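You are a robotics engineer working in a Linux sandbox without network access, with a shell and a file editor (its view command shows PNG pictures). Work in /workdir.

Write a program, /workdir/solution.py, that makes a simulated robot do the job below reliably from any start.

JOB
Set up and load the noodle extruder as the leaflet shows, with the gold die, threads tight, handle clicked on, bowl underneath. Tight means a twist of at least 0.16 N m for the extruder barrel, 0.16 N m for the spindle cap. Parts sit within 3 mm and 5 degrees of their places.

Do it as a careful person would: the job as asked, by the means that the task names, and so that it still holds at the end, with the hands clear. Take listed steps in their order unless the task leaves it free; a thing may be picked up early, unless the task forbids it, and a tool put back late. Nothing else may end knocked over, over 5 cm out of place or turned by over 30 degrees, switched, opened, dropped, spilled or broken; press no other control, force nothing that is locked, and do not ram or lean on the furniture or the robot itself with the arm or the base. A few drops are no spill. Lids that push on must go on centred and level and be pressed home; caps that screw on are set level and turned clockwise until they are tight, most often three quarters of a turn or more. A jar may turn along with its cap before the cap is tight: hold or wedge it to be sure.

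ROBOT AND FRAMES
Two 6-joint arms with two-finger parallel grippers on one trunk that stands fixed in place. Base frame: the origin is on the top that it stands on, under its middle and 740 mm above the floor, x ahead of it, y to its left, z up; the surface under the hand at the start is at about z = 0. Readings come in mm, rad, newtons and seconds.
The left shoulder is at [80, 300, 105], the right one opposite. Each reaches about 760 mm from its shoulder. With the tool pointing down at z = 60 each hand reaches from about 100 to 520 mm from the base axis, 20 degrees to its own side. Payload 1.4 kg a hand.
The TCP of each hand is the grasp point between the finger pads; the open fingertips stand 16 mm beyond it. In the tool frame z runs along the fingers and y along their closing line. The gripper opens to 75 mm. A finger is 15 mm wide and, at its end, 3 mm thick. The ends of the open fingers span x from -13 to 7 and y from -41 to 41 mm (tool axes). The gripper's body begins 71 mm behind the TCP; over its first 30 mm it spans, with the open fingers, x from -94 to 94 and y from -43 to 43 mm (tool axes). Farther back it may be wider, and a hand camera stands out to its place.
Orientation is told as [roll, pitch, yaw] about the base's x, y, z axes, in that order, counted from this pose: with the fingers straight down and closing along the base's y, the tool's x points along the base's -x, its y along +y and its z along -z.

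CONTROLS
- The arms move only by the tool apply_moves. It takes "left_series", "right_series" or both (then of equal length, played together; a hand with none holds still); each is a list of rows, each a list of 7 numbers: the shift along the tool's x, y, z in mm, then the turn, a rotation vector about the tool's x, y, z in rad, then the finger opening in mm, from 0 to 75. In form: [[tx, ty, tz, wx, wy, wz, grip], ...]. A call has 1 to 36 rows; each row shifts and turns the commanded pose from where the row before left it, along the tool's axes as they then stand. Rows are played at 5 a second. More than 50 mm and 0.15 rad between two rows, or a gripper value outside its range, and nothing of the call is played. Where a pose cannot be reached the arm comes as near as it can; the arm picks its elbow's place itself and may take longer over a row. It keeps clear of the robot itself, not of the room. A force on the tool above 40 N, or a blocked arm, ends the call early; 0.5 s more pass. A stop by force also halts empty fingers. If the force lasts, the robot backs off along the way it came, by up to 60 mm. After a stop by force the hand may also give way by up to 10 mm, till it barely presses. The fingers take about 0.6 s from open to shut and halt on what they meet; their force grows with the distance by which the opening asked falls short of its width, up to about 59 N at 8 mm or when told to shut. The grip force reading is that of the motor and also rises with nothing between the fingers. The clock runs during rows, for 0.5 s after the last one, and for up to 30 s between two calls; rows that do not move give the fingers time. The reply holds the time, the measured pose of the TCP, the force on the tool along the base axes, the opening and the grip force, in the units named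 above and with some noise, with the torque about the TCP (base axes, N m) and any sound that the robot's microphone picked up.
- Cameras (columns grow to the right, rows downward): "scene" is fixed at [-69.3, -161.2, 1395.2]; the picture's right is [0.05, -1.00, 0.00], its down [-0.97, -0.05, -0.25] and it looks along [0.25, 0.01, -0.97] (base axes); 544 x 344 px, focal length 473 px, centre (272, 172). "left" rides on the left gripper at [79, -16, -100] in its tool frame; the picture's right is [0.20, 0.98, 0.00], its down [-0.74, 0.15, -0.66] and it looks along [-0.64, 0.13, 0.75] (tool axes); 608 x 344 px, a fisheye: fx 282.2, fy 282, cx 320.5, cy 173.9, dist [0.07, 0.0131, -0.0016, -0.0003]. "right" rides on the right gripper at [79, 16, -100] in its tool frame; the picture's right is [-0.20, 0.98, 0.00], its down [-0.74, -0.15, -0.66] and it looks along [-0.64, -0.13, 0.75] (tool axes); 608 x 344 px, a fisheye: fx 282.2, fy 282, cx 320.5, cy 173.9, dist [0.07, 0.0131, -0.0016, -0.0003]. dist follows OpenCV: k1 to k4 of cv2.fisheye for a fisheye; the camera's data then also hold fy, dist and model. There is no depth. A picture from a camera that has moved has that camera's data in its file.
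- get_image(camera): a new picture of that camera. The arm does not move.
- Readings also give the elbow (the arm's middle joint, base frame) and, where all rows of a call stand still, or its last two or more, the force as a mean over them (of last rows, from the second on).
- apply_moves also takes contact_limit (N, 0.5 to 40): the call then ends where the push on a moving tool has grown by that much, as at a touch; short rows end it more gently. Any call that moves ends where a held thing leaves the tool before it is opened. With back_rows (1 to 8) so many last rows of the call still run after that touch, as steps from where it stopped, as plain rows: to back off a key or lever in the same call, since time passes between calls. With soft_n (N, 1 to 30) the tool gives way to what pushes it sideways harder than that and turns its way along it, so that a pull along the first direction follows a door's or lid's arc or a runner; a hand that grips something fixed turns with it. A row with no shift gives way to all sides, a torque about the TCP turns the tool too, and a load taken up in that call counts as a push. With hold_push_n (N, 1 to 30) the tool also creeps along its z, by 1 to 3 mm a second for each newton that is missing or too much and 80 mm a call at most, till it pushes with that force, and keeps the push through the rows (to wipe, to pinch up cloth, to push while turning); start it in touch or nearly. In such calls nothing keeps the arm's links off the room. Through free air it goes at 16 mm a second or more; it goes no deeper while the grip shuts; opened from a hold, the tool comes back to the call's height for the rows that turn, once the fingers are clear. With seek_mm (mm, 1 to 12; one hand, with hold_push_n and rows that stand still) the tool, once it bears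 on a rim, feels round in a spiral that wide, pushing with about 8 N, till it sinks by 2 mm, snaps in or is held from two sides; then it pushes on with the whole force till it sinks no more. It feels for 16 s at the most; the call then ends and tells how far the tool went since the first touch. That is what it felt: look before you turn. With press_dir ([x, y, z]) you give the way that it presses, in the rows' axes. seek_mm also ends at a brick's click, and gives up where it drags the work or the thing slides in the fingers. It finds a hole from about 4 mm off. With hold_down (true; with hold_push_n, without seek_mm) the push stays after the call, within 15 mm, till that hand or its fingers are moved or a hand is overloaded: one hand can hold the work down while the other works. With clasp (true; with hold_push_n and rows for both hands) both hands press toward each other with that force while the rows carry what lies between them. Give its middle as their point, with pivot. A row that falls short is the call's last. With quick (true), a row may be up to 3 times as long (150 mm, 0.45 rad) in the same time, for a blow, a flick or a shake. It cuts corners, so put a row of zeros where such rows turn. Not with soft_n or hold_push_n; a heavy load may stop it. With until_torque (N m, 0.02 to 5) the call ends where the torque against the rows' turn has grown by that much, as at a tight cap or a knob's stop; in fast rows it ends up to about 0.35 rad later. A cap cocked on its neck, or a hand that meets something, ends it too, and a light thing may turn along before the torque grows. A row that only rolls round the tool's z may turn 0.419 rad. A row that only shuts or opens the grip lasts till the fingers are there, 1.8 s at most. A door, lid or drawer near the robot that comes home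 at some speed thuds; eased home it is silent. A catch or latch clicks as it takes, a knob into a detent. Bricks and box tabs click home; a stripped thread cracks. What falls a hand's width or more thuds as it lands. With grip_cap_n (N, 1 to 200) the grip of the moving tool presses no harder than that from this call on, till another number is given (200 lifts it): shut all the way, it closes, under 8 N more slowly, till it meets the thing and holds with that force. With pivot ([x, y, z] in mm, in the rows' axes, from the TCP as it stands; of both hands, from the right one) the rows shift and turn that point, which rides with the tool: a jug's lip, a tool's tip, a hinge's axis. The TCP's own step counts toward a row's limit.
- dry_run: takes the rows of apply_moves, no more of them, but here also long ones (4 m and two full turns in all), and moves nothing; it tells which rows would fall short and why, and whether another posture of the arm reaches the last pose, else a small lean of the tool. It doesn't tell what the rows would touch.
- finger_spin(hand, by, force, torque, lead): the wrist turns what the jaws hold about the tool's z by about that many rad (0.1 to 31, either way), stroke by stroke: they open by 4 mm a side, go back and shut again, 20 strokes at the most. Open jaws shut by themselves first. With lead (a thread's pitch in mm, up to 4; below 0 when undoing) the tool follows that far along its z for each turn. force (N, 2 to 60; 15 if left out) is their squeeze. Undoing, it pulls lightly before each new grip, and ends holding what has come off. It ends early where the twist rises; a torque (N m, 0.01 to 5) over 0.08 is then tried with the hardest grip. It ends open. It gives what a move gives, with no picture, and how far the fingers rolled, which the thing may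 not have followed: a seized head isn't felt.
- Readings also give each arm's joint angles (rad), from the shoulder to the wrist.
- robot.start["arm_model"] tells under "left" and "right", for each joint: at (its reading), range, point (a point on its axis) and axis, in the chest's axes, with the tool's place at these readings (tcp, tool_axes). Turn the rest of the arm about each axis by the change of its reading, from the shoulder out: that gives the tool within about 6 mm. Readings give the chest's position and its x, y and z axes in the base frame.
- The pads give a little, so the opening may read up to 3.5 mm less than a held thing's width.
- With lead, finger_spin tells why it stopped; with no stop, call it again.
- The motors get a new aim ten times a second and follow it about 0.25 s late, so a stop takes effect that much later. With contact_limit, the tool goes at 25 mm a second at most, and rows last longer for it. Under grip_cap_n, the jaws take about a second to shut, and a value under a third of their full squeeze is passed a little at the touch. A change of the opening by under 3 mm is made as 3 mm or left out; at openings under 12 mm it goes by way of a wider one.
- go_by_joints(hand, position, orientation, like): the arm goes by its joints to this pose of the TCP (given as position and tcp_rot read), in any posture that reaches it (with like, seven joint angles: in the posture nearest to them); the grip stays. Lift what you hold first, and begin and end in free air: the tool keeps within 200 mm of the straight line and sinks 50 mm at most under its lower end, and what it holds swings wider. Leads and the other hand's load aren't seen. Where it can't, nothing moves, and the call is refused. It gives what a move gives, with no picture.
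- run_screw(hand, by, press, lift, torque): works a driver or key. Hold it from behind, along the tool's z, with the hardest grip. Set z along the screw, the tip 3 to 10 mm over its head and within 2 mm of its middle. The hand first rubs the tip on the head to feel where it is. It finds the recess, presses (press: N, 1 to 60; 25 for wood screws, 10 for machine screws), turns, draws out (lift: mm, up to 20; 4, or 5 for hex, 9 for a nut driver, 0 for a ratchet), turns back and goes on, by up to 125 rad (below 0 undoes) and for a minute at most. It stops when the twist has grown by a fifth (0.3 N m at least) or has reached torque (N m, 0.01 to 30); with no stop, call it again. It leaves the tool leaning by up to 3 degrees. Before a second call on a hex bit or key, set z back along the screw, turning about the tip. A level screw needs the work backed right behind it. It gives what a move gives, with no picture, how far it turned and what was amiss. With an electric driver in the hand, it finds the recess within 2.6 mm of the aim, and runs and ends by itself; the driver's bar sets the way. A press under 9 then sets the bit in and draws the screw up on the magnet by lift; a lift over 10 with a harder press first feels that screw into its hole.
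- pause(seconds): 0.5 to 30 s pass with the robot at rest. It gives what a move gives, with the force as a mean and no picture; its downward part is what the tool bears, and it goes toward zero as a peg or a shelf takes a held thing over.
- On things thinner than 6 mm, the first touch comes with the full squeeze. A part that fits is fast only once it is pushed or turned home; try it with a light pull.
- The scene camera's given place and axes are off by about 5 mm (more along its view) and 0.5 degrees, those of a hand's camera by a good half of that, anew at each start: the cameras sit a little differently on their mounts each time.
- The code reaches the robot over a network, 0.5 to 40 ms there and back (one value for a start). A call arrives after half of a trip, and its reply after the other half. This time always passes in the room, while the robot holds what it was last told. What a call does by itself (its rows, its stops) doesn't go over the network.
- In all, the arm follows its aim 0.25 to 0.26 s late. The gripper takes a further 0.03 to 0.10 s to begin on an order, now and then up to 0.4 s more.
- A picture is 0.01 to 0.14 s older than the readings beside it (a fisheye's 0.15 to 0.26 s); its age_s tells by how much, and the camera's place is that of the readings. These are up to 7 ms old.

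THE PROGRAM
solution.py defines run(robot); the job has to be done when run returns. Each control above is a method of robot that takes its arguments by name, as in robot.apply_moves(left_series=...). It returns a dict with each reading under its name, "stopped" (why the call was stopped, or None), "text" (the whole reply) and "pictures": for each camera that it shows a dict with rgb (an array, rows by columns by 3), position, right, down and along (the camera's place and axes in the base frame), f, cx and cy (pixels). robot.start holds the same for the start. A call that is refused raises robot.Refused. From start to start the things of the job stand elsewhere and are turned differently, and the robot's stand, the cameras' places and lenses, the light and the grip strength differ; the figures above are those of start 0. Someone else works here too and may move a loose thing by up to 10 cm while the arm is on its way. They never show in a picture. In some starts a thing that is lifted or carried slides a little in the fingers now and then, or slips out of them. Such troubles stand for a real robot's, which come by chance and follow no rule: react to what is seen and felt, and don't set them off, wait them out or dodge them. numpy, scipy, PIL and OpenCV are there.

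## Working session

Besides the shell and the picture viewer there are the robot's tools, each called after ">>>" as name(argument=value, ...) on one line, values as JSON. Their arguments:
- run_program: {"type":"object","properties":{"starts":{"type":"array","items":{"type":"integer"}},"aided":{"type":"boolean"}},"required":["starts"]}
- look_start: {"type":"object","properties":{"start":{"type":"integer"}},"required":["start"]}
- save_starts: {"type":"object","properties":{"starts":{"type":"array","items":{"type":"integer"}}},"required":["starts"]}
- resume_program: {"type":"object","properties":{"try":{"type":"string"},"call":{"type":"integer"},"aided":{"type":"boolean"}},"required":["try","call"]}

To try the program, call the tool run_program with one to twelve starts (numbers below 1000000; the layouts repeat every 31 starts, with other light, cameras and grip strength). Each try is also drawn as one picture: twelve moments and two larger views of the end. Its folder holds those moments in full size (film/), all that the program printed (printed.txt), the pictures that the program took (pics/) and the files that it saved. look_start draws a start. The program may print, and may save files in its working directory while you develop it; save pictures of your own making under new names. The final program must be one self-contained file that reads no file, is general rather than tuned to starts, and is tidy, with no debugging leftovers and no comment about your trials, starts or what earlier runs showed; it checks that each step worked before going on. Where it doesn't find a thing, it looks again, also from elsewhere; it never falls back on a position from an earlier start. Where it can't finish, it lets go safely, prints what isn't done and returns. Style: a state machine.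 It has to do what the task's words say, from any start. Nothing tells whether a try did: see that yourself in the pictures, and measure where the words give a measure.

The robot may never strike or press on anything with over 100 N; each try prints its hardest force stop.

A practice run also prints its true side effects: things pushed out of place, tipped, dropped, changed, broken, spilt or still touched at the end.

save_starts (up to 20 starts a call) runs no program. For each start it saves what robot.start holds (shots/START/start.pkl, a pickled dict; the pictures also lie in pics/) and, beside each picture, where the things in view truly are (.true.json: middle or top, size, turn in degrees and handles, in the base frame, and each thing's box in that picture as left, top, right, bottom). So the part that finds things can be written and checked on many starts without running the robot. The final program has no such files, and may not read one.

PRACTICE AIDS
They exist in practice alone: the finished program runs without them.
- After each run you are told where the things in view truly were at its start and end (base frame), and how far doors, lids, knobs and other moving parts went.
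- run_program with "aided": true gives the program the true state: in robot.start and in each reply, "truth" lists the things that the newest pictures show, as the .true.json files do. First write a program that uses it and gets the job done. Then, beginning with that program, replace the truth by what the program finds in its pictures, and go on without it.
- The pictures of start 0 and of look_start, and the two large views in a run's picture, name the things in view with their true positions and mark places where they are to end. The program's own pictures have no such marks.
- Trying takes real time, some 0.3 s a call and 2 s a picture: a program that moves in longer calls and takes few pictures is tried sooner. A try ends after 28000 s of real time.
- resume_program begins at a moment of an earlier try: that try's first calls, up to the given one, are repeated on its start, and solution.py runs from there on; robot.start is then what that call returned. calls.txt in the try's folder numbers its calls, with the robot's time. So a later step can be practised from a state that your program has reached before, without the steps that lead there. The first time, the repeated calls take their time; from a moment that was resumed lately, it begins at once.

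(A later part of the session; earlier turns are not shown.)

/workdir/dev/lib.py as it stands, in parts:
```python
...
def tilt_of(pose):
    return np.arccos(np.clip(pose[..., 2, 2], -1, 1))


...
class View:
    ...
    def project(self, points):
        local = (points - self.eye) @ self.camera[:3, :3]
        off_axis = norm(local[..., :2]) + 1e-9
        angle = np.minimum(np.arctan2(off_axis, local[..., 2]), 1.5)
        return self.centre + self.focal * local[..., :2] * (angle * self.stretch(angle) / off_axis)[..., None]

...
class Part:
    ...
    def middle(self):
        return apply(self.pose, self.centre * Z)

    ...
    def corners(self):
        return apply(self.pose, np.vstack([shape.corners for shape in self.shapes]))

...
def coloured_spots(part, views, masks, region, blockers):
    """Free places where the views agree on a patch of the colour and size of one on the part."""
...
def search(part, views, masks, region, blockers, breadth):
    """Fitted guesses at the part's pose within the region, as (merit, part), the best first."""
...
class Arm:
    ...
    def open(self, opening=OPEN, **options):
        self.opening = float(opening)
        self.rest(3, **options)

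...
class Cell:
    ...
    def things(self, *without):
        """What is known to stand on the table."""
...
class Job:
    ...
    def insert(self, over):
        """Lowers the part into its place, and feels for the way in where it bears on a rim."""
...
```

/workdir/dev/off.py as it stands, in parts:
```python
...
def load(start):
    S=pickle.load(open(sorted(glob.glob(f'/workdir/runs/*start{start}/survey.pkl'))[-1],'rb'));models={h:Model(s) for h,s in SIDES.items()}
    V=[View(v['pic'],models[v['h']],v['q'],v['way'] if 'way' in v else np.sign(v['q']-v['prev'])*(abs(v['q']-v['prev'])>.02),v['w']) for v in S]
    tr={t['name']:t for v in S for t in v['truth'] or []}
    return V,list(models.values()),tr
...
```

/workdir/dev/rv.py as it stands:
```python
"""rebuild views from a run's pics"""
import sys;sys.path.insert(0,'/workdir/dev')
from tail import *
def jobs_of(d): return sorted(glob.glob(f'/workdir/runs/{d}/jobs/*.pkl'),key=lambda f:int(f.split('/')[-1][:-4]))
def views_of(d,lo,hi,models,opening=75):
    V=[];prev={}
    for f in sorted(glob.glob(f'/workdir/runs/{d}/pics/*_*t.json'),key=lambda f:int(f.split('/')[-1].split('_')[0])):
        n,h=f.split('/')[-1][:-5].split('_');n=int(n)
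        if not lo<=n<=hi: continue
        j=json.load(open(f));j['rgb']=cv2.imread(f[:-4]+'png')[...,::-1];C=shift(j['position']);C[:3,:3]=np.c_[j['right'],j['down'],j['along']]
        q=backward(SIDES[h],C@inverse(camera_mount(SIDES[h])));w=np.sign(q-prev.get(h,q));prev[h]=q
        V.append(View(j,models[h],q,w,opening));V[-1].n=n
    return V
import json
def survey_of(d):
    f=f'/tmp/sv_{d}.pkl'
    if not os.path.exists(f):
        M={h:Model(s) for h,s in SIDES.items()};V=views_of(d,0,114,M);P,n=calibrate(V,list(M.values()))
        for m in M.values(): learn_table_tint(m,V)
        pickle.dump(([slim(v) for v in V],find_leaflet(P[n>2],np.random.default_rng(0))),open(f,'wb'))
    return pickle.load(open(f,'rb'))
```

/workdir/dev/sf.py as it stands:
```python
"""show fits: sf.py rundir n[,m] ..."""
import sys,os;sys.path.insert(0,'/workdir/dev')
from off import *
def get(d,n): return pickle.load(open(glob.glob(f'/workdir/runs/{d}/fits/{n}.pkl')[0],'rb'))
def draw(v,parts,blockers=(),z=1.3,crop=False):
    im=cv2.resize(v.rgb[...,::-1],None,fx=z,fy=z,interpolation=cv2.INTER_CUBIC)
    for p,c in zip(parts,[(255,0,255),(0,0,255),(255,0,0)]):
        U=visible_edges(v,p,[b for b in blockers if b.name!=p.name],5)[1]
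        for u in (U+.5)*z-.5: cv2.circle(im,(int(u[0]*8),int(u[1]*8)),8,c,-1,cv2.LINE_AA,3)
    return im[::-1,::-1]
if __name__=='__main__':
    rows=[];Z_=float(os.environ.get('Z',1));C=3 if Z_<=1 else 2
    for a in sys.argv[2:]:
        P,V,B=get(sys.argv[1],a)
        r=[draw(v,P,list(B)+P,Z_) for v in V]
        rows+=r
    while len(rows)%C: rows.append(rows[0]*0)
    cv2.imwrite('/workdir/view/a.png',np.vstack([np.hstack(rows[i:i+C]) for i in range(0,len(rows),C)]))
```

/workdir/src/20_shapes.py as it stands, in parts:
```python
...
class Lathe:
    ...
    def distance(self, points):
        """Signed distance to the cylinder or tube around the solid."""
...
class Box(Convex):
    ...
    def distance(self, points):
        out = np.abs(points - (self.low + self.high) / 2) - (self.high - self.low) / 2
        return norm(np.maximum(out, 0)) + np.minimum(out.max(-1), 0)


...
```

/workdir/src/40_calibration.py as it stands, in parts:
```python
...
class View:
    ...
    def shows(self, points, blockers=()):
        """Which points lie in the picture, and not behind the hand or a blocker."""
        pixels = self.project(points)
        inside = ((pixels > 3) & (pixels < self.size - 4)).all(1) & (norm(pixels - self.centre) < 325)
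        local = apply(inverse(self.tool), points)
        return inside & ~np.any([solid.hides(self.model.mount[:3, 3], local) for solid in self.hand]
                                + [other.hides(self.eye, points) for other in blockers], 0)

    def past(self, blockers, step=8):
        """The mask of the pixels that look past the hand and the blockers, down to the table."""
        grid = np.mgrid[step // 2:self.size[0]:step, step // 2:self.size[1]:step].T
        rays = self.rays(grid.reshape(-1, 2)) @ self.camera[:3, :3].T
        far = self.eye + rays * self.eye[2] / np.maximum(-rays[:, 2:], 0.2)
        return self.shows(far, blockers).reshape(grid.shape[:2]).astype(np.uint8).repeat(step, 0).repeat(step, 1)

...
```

View /workdir/view/a.png

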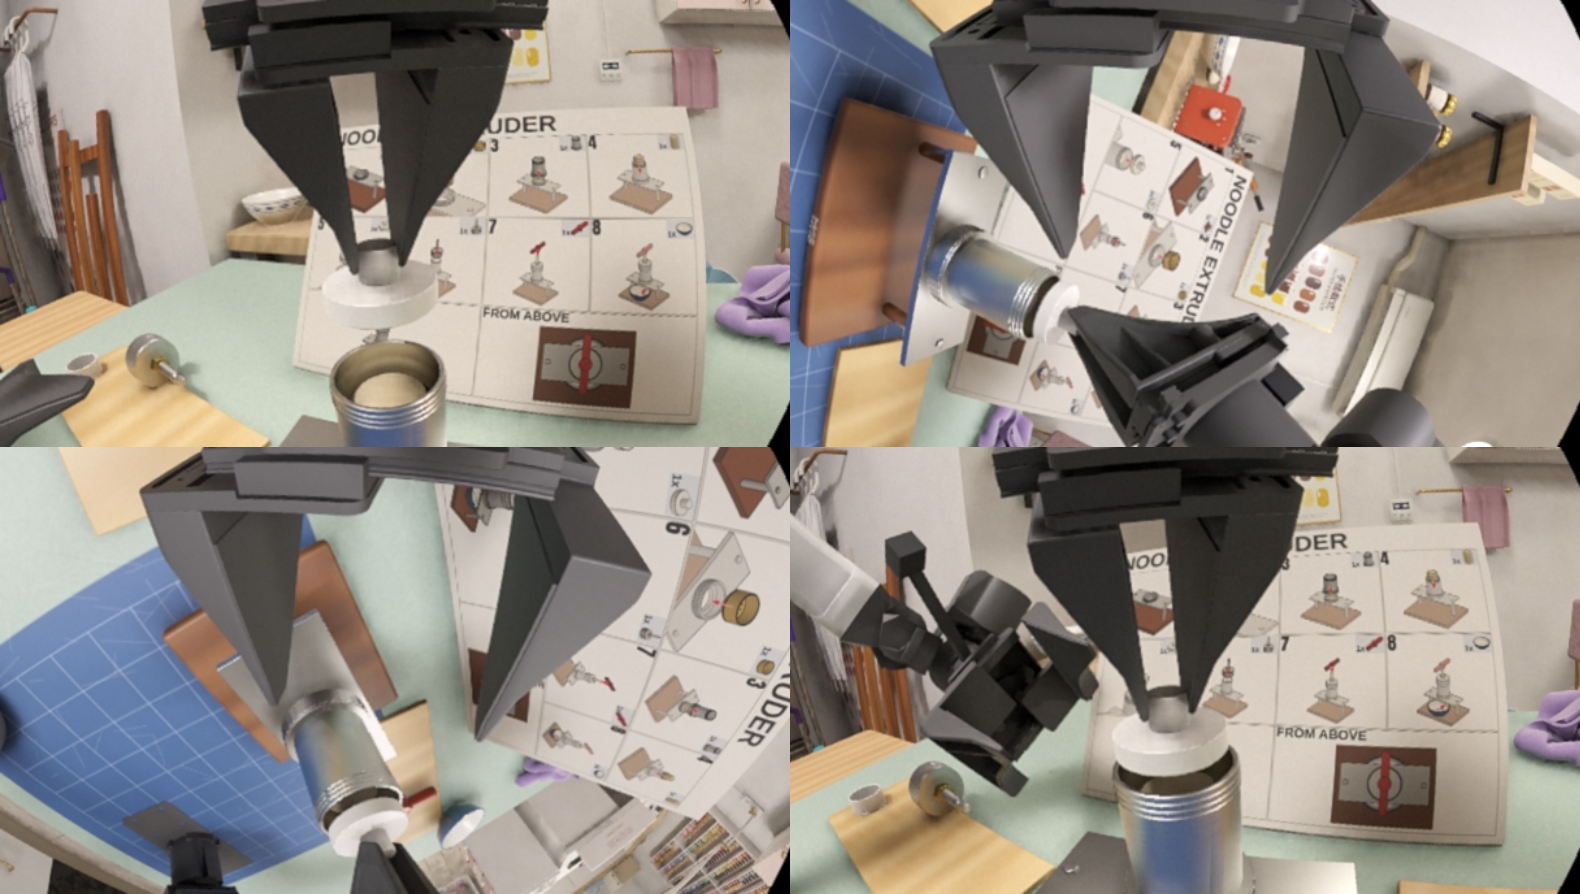

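```bash
cd /workdir; ls runs/048_start84/pics/*.png | sed 's/.*\///;s/.png//' | sort -n | awk -F_ '$1>600' | head -70 | tr '\n' ' '; grep -c . runs/048_start84/calls.txt; grep get_image runs/048_start84/calls.txt | awk '$1>570' | head -12 | tr '\n' ';'
```

```text
621_right 625_left 631_left 634_left 645_left 648_left 653_left 657_left 661_left 664_left 667_left 670_left 673_left 677_left 681_left 684_left 688_left 691_left 694_left 697_left 701_left 704_left 709_left 712_left 715_left 719_right 722_right 725_right 728_right 731_right 734_right 738_right 742_right 746_right 750_right 753_right 757_right 760_right 764_right 767_right 770_right 777_left 780_left 784_right 787_left 793_left 796_left 799_left 802_left 805_left 809_left 813_left 816_left 820_left 823_left 826_left 829_left 833_left 836_left 840_left 843_left 847_left 851_right 854_right 857_right 860_right 863_right 866_right 870_right 873_right 1225
573 1226.6 s get_image;579 1241.4 s get_image;582 1244.7 s get_image;593 1267.4 s get_image;596 1275.2 s get_image;600 1286.6 s get_image;604 1298.7 s get_image;608 1325.0 s get_image;611 1329.8 s get_image;614 1337.5 s get_image;617 1341.9 s get_image;620 1347.2 s get_image;
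```

```bash
cd /workdir; cat > dev/t60.py <<'F'
import sys;sys.path.insert(0,'/workdir/dev')
from rv import *
job,state,n,truth=pickle.load(open('/workdir/runs/048_start84/jobs/589.pkl','rb'))
V=views_of('048_start84',631,657,{a.name:a.model for a in job.cell.arms})
ims=[]
for v in V:
    im=v.rgb[...,::-1].copy();u=v.project(np.array([[437,114,21.]]))[0];cv2.circle(im,tuple(u.astype(int)),30,(0,0,255),1);ims.append(cv2.resize(im[::-1,::-1],None,fx=1.3,fy=1.3))
cv2.imwrite('/workdir/view/a.png',np.vstack([np.hstack(ims[i:i+2]) for i in (0,2,4)]))
F
python3 dev/t60.py
```

```text
(no output)
```

View /workdir/view/a.png

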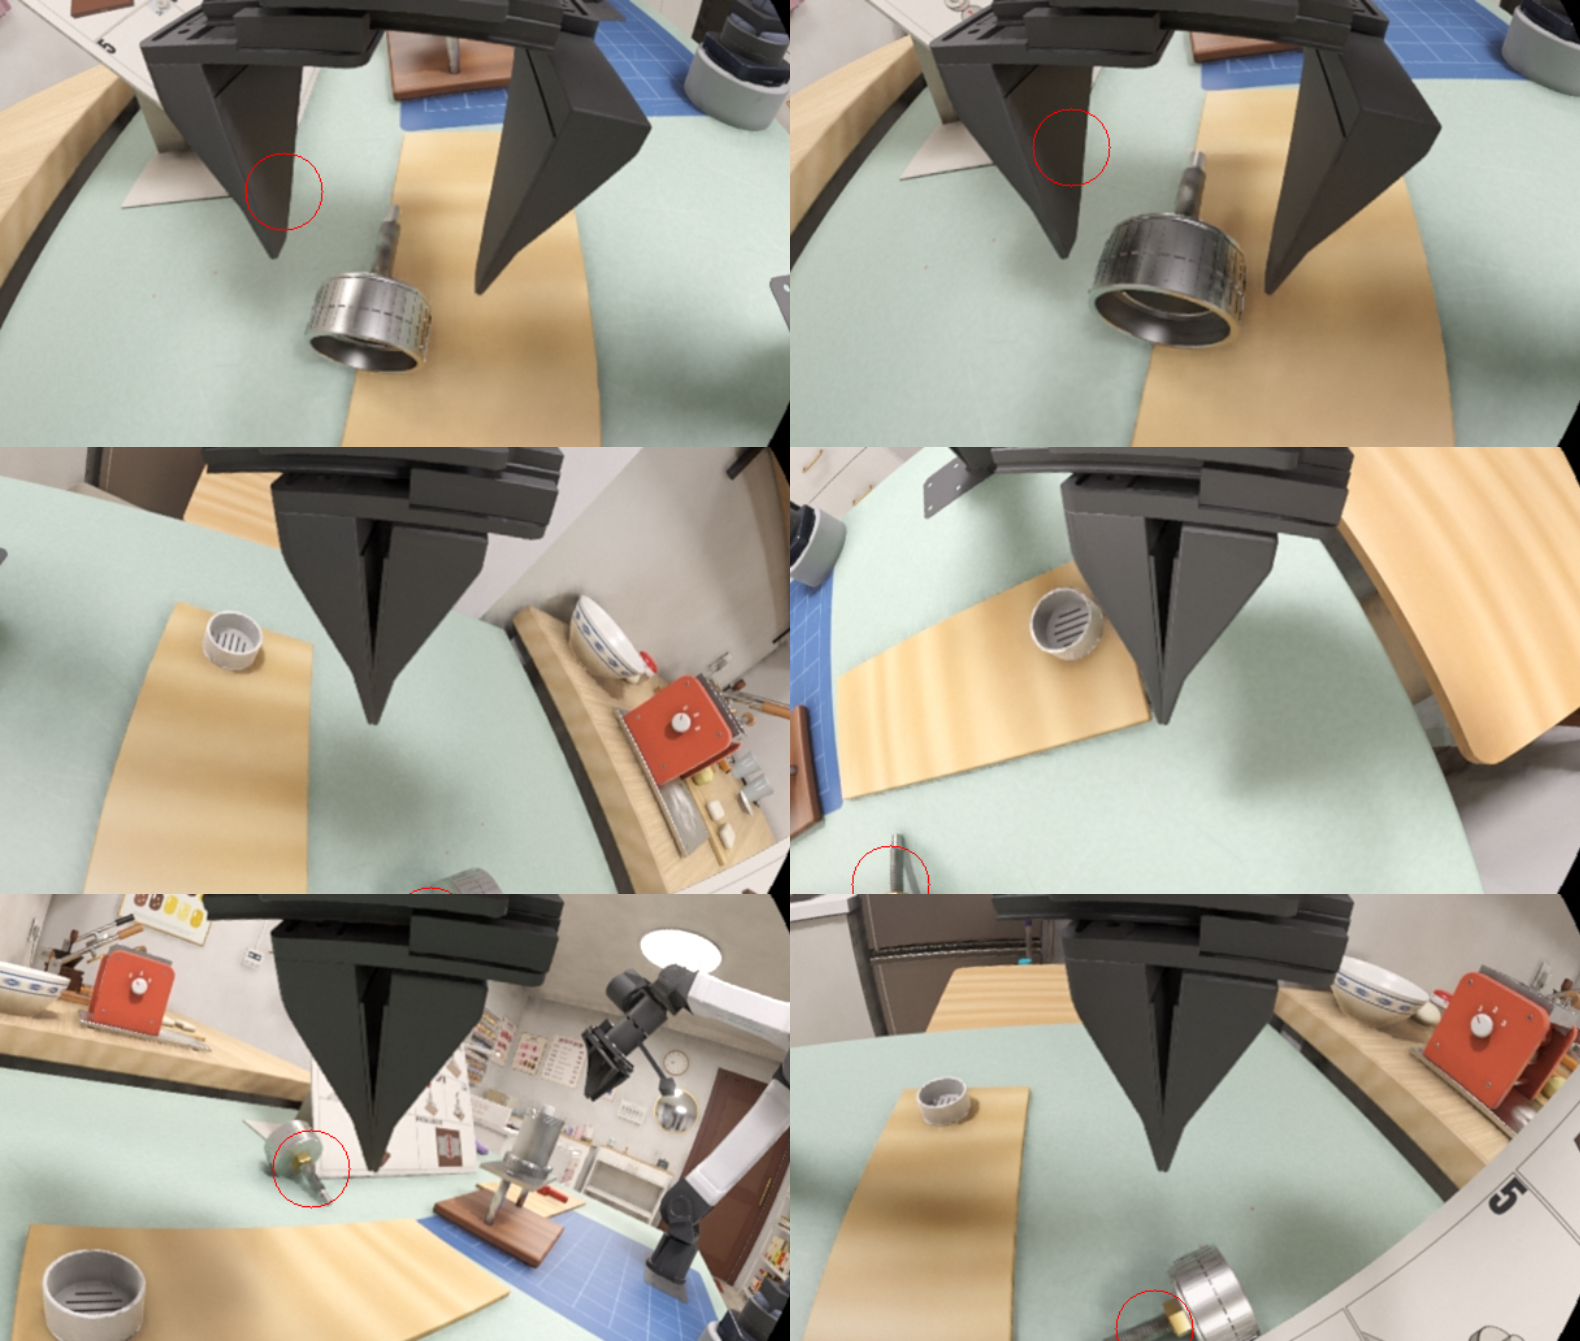

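```bash
cd /workdir; cat > dev/t61.py <<'F'
import sys;sys.path.insert(0,'/workdir/dev')
from rv import *
job,state,n,truth=pickle.load(open('/workdir/runs/048_start84/jobs/589.pkl','rb'))
cell=job.cell;L=cell.fixtures[0];print(L.corners.round(),truth['noodle extruder leaflet'])
print(L.distance(np.array([[437,114,21.],[460,90,29]])))
V=views_of('048_start84',645,770,{a.name:a.model for a in job.cell.arms},0)
cap=cell.parts['cap']
B=[*cell.things(cap),TRUNK]
for b in (B,[x for x in B if x is not L]):
    masks=[v.past(b) for v in V]
    print([s.round()[:2] for s in coloured_spots(cap,V,masks,WORKSPACE,b)])
    for m,g in search(cap,V,masks,WORKSPACE,b,1)[:3]: print(round(m,2),g.middle.round(),L.distance(g.middle),L.distance(g.corners).min())
print([round(v.shows(np.array([[455,95,29.]]),[L]).mean()) for v in V])
F
python3 dev/t61.py; cat src/20_shapes.py | head -60; sed -n '/^class View/,/^def /p' src/40_calibration.py
```

```text
[[ 481.  110.  -75.]
 [ 428.  110.  -43.]
 [ 674.  110.  248.]
 [ 621.  110.  280.]
 [ 480. -306.  -75.]
 [ 427. -306.  -43.]
 [ 673. -306.  248.]
 [ 620. -306.  280.]] {'name': 'noodle extruder leaflet', 'centre': [546.0, -125.0, 133.0], 'size': [420.0, 193.0, 265.0], 'yaw': -91.0, 'tilt': 0, 'foot_top_z': [0.0, 265.0]}
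[25.39  9.4 ]
[array([469., 122.]), array([ 483., -319.]), array([511., 521.]), array([  0., 514.]), array([ 84., 507.]), array([448., 717.]), array([406., 717.]), array([357., 717.]), array([462., 682.]), array([483., 717.])]
0.16 [ -5. 527.  26.] 605.5924062049917 583.1728282842967
0.16 [ -4. 524.  32.] 602.4832426759768 572.8747280306089
0.15 [ -1. 526.  30.] 601.9851486155367 576.5243414738871
[array([469., 122.]), array([ 469., -305.]), array([511., 521.]), array([455.,  59.]), array([  0., 514.]), array([448., 717.]), array([406., 717.]), array([357., 717.]), array([462., 682.]), array([483., 717.])]
0.58 [471. 118.  27.] 7.884999319670499 -16.702226481838466
0.4 [469. 118.  26.] 7.558908909952834 -16.979415578728776
0.21 [473. 118.  29.] 7.787875333593092 -12.401565260287327
[0, 0, 1, 0, 0, 0, 1, 1, 1, 0, 0, 1, 0, 0, 1, 0, 0, 1, 1, 1, 1, 0, 0, 1, 0, 1, 1, 0, 0, 1, 1, 0, 1, 1, 1, 0, 0]
# -------------------------------------------------------------------- shapes

class Lathe:
    """A solid of revolution about z, from its profile of (radius, height)."""

    def __init__(self, profile, rims=(), at=(0, 0, 0), outline=True):
        self.profile, self.at = np.array(profile, float), np.array(at, float)
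        self.rims, self.outline = rims, outline
        self.corners = apply(turn(Z, np.arange(16) * np.pi / 8), self.profile @ [X, Z]).reshape(-1, 3) + self.at

    def edges(self, eye, step):
        """Points and directions along the rims and the outline seen from eye."""
        eye, points, along = eye - self.at, [np.zeros((0, 3))], [np.zeros((0, 3))]
        for r, z in self.profile[list(self.rims)]:
            a = np.linspace(0, 2 * np.pi, max(10, int(6.28 * r / step)), endpoint=False)
            points.append(np.c_[r * np.cos(a), r * np.sin(a), z + 0 * a])
            along.append(np.c_[-np.sin(a), np.cos(a), 0 * a])
        for (r0, z0), (r1, z1) in zip(self.profile, self.profile[1:]):
            if z1 <= z0 or not self.outline:
                continue
            cosine = (r0 - (r1 - r0) * (z0 - eye[2]) / (z1 - z0)) / (norm(eye[:2]) + 1e-9)
            count = int(np.hypot(r1 - r0, z1 - z0) / step + 0.5)
            if abs(cosine) >= 1 or not count:
                continue
            t = (np.arange(count)[:, None] + 0.5) / count
            for a in heading_of(eye) + np.arccos(cosine) * np.array([1, -1]):
                radial = np.array([np.cos(a), np.sin(a), 0])
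                way = (r1 - r0) * radial + (z1 - z0) * Z
                points.append(r0 * radial + z0 * Z + t * way)
                along.append(np.tile(unit(way), (count, 1)))
        return np.vstack(points) + self.at, np.vstack(along)

    def hides(self, eye, points):
        """Which of the points this solid hides from the eye."""
        d, e = points - eye, eye - self.at
        (r0, z0), (r1, z1) = self.profile[:-1].T[..., None], self.profile[1:].T[..., None]
        far, flat = 1 - 1.5 / norm(d), z0 == z1
        with np.errstate(all="ignore"):
            t = (z0 - e[2]) / d[:, 2]
            r = np.hypot(e[0] + t * d[:, 0], e[1] + t * d[:, 1])
            hit = flat & (t > 0) & (t < far) & ((r - r0) * (r - r1) < 0)
            slope = (r1 - r0) / (z1 - z0)
            r = r0 + slope * (e[2] - z0)
            a = d[:, 0] ** 2 + d[:, 1] ** 2 - (slope * d[:, 2]) ** 2
            b = d[:, :2] @ e[:2] - r * slope * d[:, 2]
            root = np.sqrt(b * b - a * (e[:2] @ e[:2] - r * r))
            for t in ((-b - root) / a, (root - b) / a):
                z = e[2] + t * d[:, 2]
                hit |= (t > 0) & (t < far - 0.02) & ((z - z0) * (z - z1) < 0)
        return hit.any(0)

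    def distance(self, points):
        """Signed distance to the cylinder or tube around the solid."""
        p, (r, z) = points - self.at, self.profile.T
        out = np.hypot(p[..., 0], p[..., 1])
        out = np.maximum(out - r.max(), r.min() - out) if r.min() else out - r.max()
        up = np.abs(p[..., 2] - (z.max() + z.min()) / 2) - np.ptp(z) / 2
        return np.hypot(np.maximum(out, 0), np.maximum(up, 0)) + np.minimum(np.maximum(out, up), 0)


class View:
    """A hand camera's picture and the state of its arm at the time."""

    def __init__(self, picture, model, q, way, opening):
        self.rgb = np.ascontiguousarray(picture["rgb"], np.uint8)
        self.focal = np.array([picture["f"], picture["fy"]])
        self.centre, self.bend = np.array([picture["cx"], picture["cy"]]), picture["dist"]
        self.size = np.array(self.rgb.shape[1::-1])
        self.model, self.q, self.way = model, q, way
        self.hand, self.grains = hand_solids(opening, 1.3), {}
        self.place(model.tool(q, way))

    def place(self, tool):
        self.tool, self.camera = tool, tool @ self.model.mount
        self.eye = self.camera[:3, 3]

    def stretch(self, angle):
        return 1 + angle ** 2 * np.polyval(self.bend[::-1], angle ** 2)

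    def project(self, points):
        local = (points - self.eye) @ self.camera[:3, :3]
        off_axis = norm(local[..., :2]) + 1e-9
        angle = np.minimum(np.arctan2(off_axis, local[..., 2]), 1.5)
        return self.centre + self.focal * local[..., :2] * (angle * self.stretch(angle) / off_axis)[..., None]

    def rays(self, pixels):
        """Unit directions in the camera's frame."""
        flat = (pixels - self.centre) / self.focal
        angle = norm(flat)
        for _ in range(8):
            angle = norm(flat) / self.stretch(angle)
        return np.c_[unit(flat) * np.sin(angle)[:, None], np.cos(angle)]

    def sample(self, image, points):
        """The values of an image of this view at the points; zero outside of it."""
        pixels = self.project(points)
        column, row = np.moveaxis(np.clip(pixels + 0.5, 0, self.size - 1).astype(int), -1, 0)
        values = image[row, column]
        values[((pixels < 0) | (pixels > self.size - 1)).any(-1)] = 0
        return values

    def shows(self, points, blockers=()):
        """Which points lie in the picture, and not behind the hand or a blocker."""
        pixels = self.project(points)
        inside = ((pixels > 3) & (pixels < self.size - 4)).all(1) & (norm(pixels - self.centre) < 325)
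        local = apply(inverse(self.tool), points)
        return inside & ~np.any([solid.hides(self.model.mount[:3, 3], local) for solid in self.hand]
                                + [other.hides(self.eye, points) for other in blockers], 0)

    def past(self, blockers, step=8):
        """The mask of the pixels that look past the hand and the blockers, down to the table."""
        grid = np.mgrid[step // 2:self.size[0]:step, step // 2:self.size[1]:step].T
        rays = self.rays(grid.reshape(-1, 2)) @ self.camera[:3, :3].T
        far = self.eye + rays * self.eye[2] / np.maximum(-rays[:, 2:], 0.2)
        return self.shows(far, blockers).reshape(grid.shape[:2]).astype(np.uint8).repeat(step, 0).repeat(step, 1)

    @cached_property
    def free(self):
        return self.past((), 4)

    @cached_property
    def lab(self):
        return cv2.cvtColor(self.rgb.astype(np.float32) / 255, cv2.COLOR_RGB2Lab) * np.float32([1, 1.5, 1.5])

    @cached_property
    def tint(self):
        """Logarithms of red over green, blue over green, and green."""
        red, green, blue = cv2.split(np.log(cv2.GaussianBlur(self.rgb.astype(np.float32), (0, 0), 0.8) + 6))
        return np.dstack([red - green, blue - green, green])

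    def grain(self, blur):
        """Nearby edges as complex numbers whose angle is twice that of their normal."""
        if blur not in self.grains:
            smooth = cv2.GaussianBlur(self.lab, (0, 0), 0.8)
            slope = cv2.Sobel(smooth, -1, 1, 0, scale=1 / 8) + 1j * cv2.Sobel(smooth, -1, 0, 1, scale=1 / 8)
            grain = (slope * slope).sum(-1)
            grain = ndimage.gaussian_filter(self.free * grain / (np.abs(grain) + 3), blur)
            self.grains[blur] = (grain / (np.abs(grain) + 0.8 / blur)).astype(np.complex64)
        return self.grains[blur]

    def features(self):
        """Rays and descriptors of the SIFT features beside the hand."""
        sift = cv2.SIFT_create(1200, contrastThreshold=0.012)
        keys, words = sift.detectAndCompute(cv2.cvtColor(self.rgb, cv2.COLOR_RGB2GRAY),
                                            cv2.erode(self.free, np.ones((17, 17))))
        if len(keys) < 2:
            return np.tile(Z, (2, 1)), np.zeros((2, 128), np.float32)
        return self.rays(np.array([key.pt for key in keys]) - 0.25), np.sqrt(words / words.sum(1, keepdims=True))


def match_features(a, b):
```

```bash
cd /workdir; cat dev/t52.py; cat > dev/t62.py <<'F'
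import sys;sys.path.insert(0,'/workdir/dev')
from rv import *
job,state,n,truth=pickle.load(open('/workdir/runs/048_start80/jobs/142.pkl','rb'))
cell=job.cell
print({k:(p.middle.round(),round(tilt_of(p.pose)/DEG)) for k,p in cell.parts.items() if p.pose is not None},cell.table)
for k in('round hole die','extruder barrel','spindle cap','extruder parts board'): print(truth[k])
fs=sorted(glob.glob('/workdir/runs/048_start80/pics/*t.png'),key=lambda f:int(f.split('/')[-1].split('_')[0]))[-4:];print(fs)
V=views_of('048_start80',int(fs[0].split('/')[-1].split('_')[0]),999,{a.name:a.model for a in job.cell.arms})
from sf import draw
ims=[draw(v,[cell.parts['gold die'],cell.parts['barrel'],cell.parts['cap']]) for v in V]
cv2.imwrite('/workdir/view/a.png',np.vstack([np.hstack(ims[i:i+2]) for i in (0,2)]))
F
python3 dev/t62.py
```

```text
from rv import *
for f in sys.argv[1:]:
    job,state,n,truth=pickle.load(open(f'/workdir/runs/{f}.pkl','rb'))
    P,c=job.planner,job.cell;st={s.name:s for s in make_steps()}[job.step.name];p=c.parts[st.name]
    print(f,st.name,'mid',p.middle.round(),'axis',p.pose[:3,2].round(2),'x',p.pose[:3,0].round(2),'stand',c.stand.pose[:3,3].round(),'table',c.table.round(1),'truth',truth[NAMES[st.name]]['centre'])
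    print('here\n',P.by_arm(st,p.pose).round(1));print('home\n',P.by_arm(st).round(1));print('spots',len(P.spots),'lays',len(P.lay_poses(st)))
    for arm in c.arms:
      for name,tools,op in (('here',[backed_off(p.pose@st.twins@st.holds[:,None],d) for d in (0,25,65)],st.opening),('home',st.ways_in(c.stand.pose,c.stand.pose@st.places@st.holds[:,None])[0]+[c.stand.pose@st.places@st.holds[:,None],backed_off(c.stand.pose@st.places@st.holds[:,None],45)],st.width)):
        q=arm.model.joints(np.array(tools));room=joint_room(q).min(0)/DEG
        out=[]
        for h in range(len(st.holds)):
            ok=np.flatnonzero(room[h]>0)
            if not len(ok): out.append('-');continue
            g=c.gaps(arm,q[:,h,ok].reshape(-1,6),op,False,p,[PARK*c.partner(arm).mirror]).reshape(len(tools),-1,3).min(0)
            m=np.c_[room[h,ok]-2.5,g+[2,2,0]];b=m.min(1).argmax();out.append(str(m[b].round().astype(int).tolist()))
        print(arm.name,name,*out)
{'stand': (array([276.,  13.,   5.]), 1), 'bowl': (array([ 234., -405.,   31.]), 1), 'handle': (array([ 242., -309.,   16.]), 1), 'gold die': (array([376., 311.,   3.]), 177), 'slotted die': (array([241., 440.,  10.]), 2), 'barrel': (array([363., 223.,  20.]), 95), 'dough': (array([ 297., -216.,   36.]), 1), 'piston': (array([ 300., -134.,    9.]), 20), 'cap': (array([188., 157.,  33.]), 91)} -5.385979329753463
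{'name': 'round hole die', 'centre': [368.0, 320.0, 11.0], 'size': [45.0, 45.0, 22.0], 'yaw': 38.0, 'tilt': 0, 'foot_top_z': [0.0, 22.0]}
{'name': 'extruder barrel', 'centre': [358.0, 233.0, 28.0], 'size': [61.0, 61.0, 78.0], 'yaw': 77.0, 'tilt': 95, 'foot_top_z': [-5.0, 62.0]}
{'name': 'spindle cap', 'centre': [190.0, 193.0, 37.0], 'size': [58.0, 58.0, 92.0], 'yaw': 136.0, 'tilt': 90, 'foot_top_z': [8.0, 66.0]}
{'name': 'extruder parts board', 'centre': [241.0, 316.0, 4.0], 'size': [330.0, 130.0, 8.0], 'yaw': -89.0, 'tilt': 0, 'foot_top_z': [0.0, 8.0]}
['/workdir/runs/048_start80/pics/159_left.png', '/workdir/runs/048_start80/pics/162_left.png', '/workdir/runs/048_start80/pics/167_left.png', '/workdir/runs/048_start80/pics/171_left.png']
```

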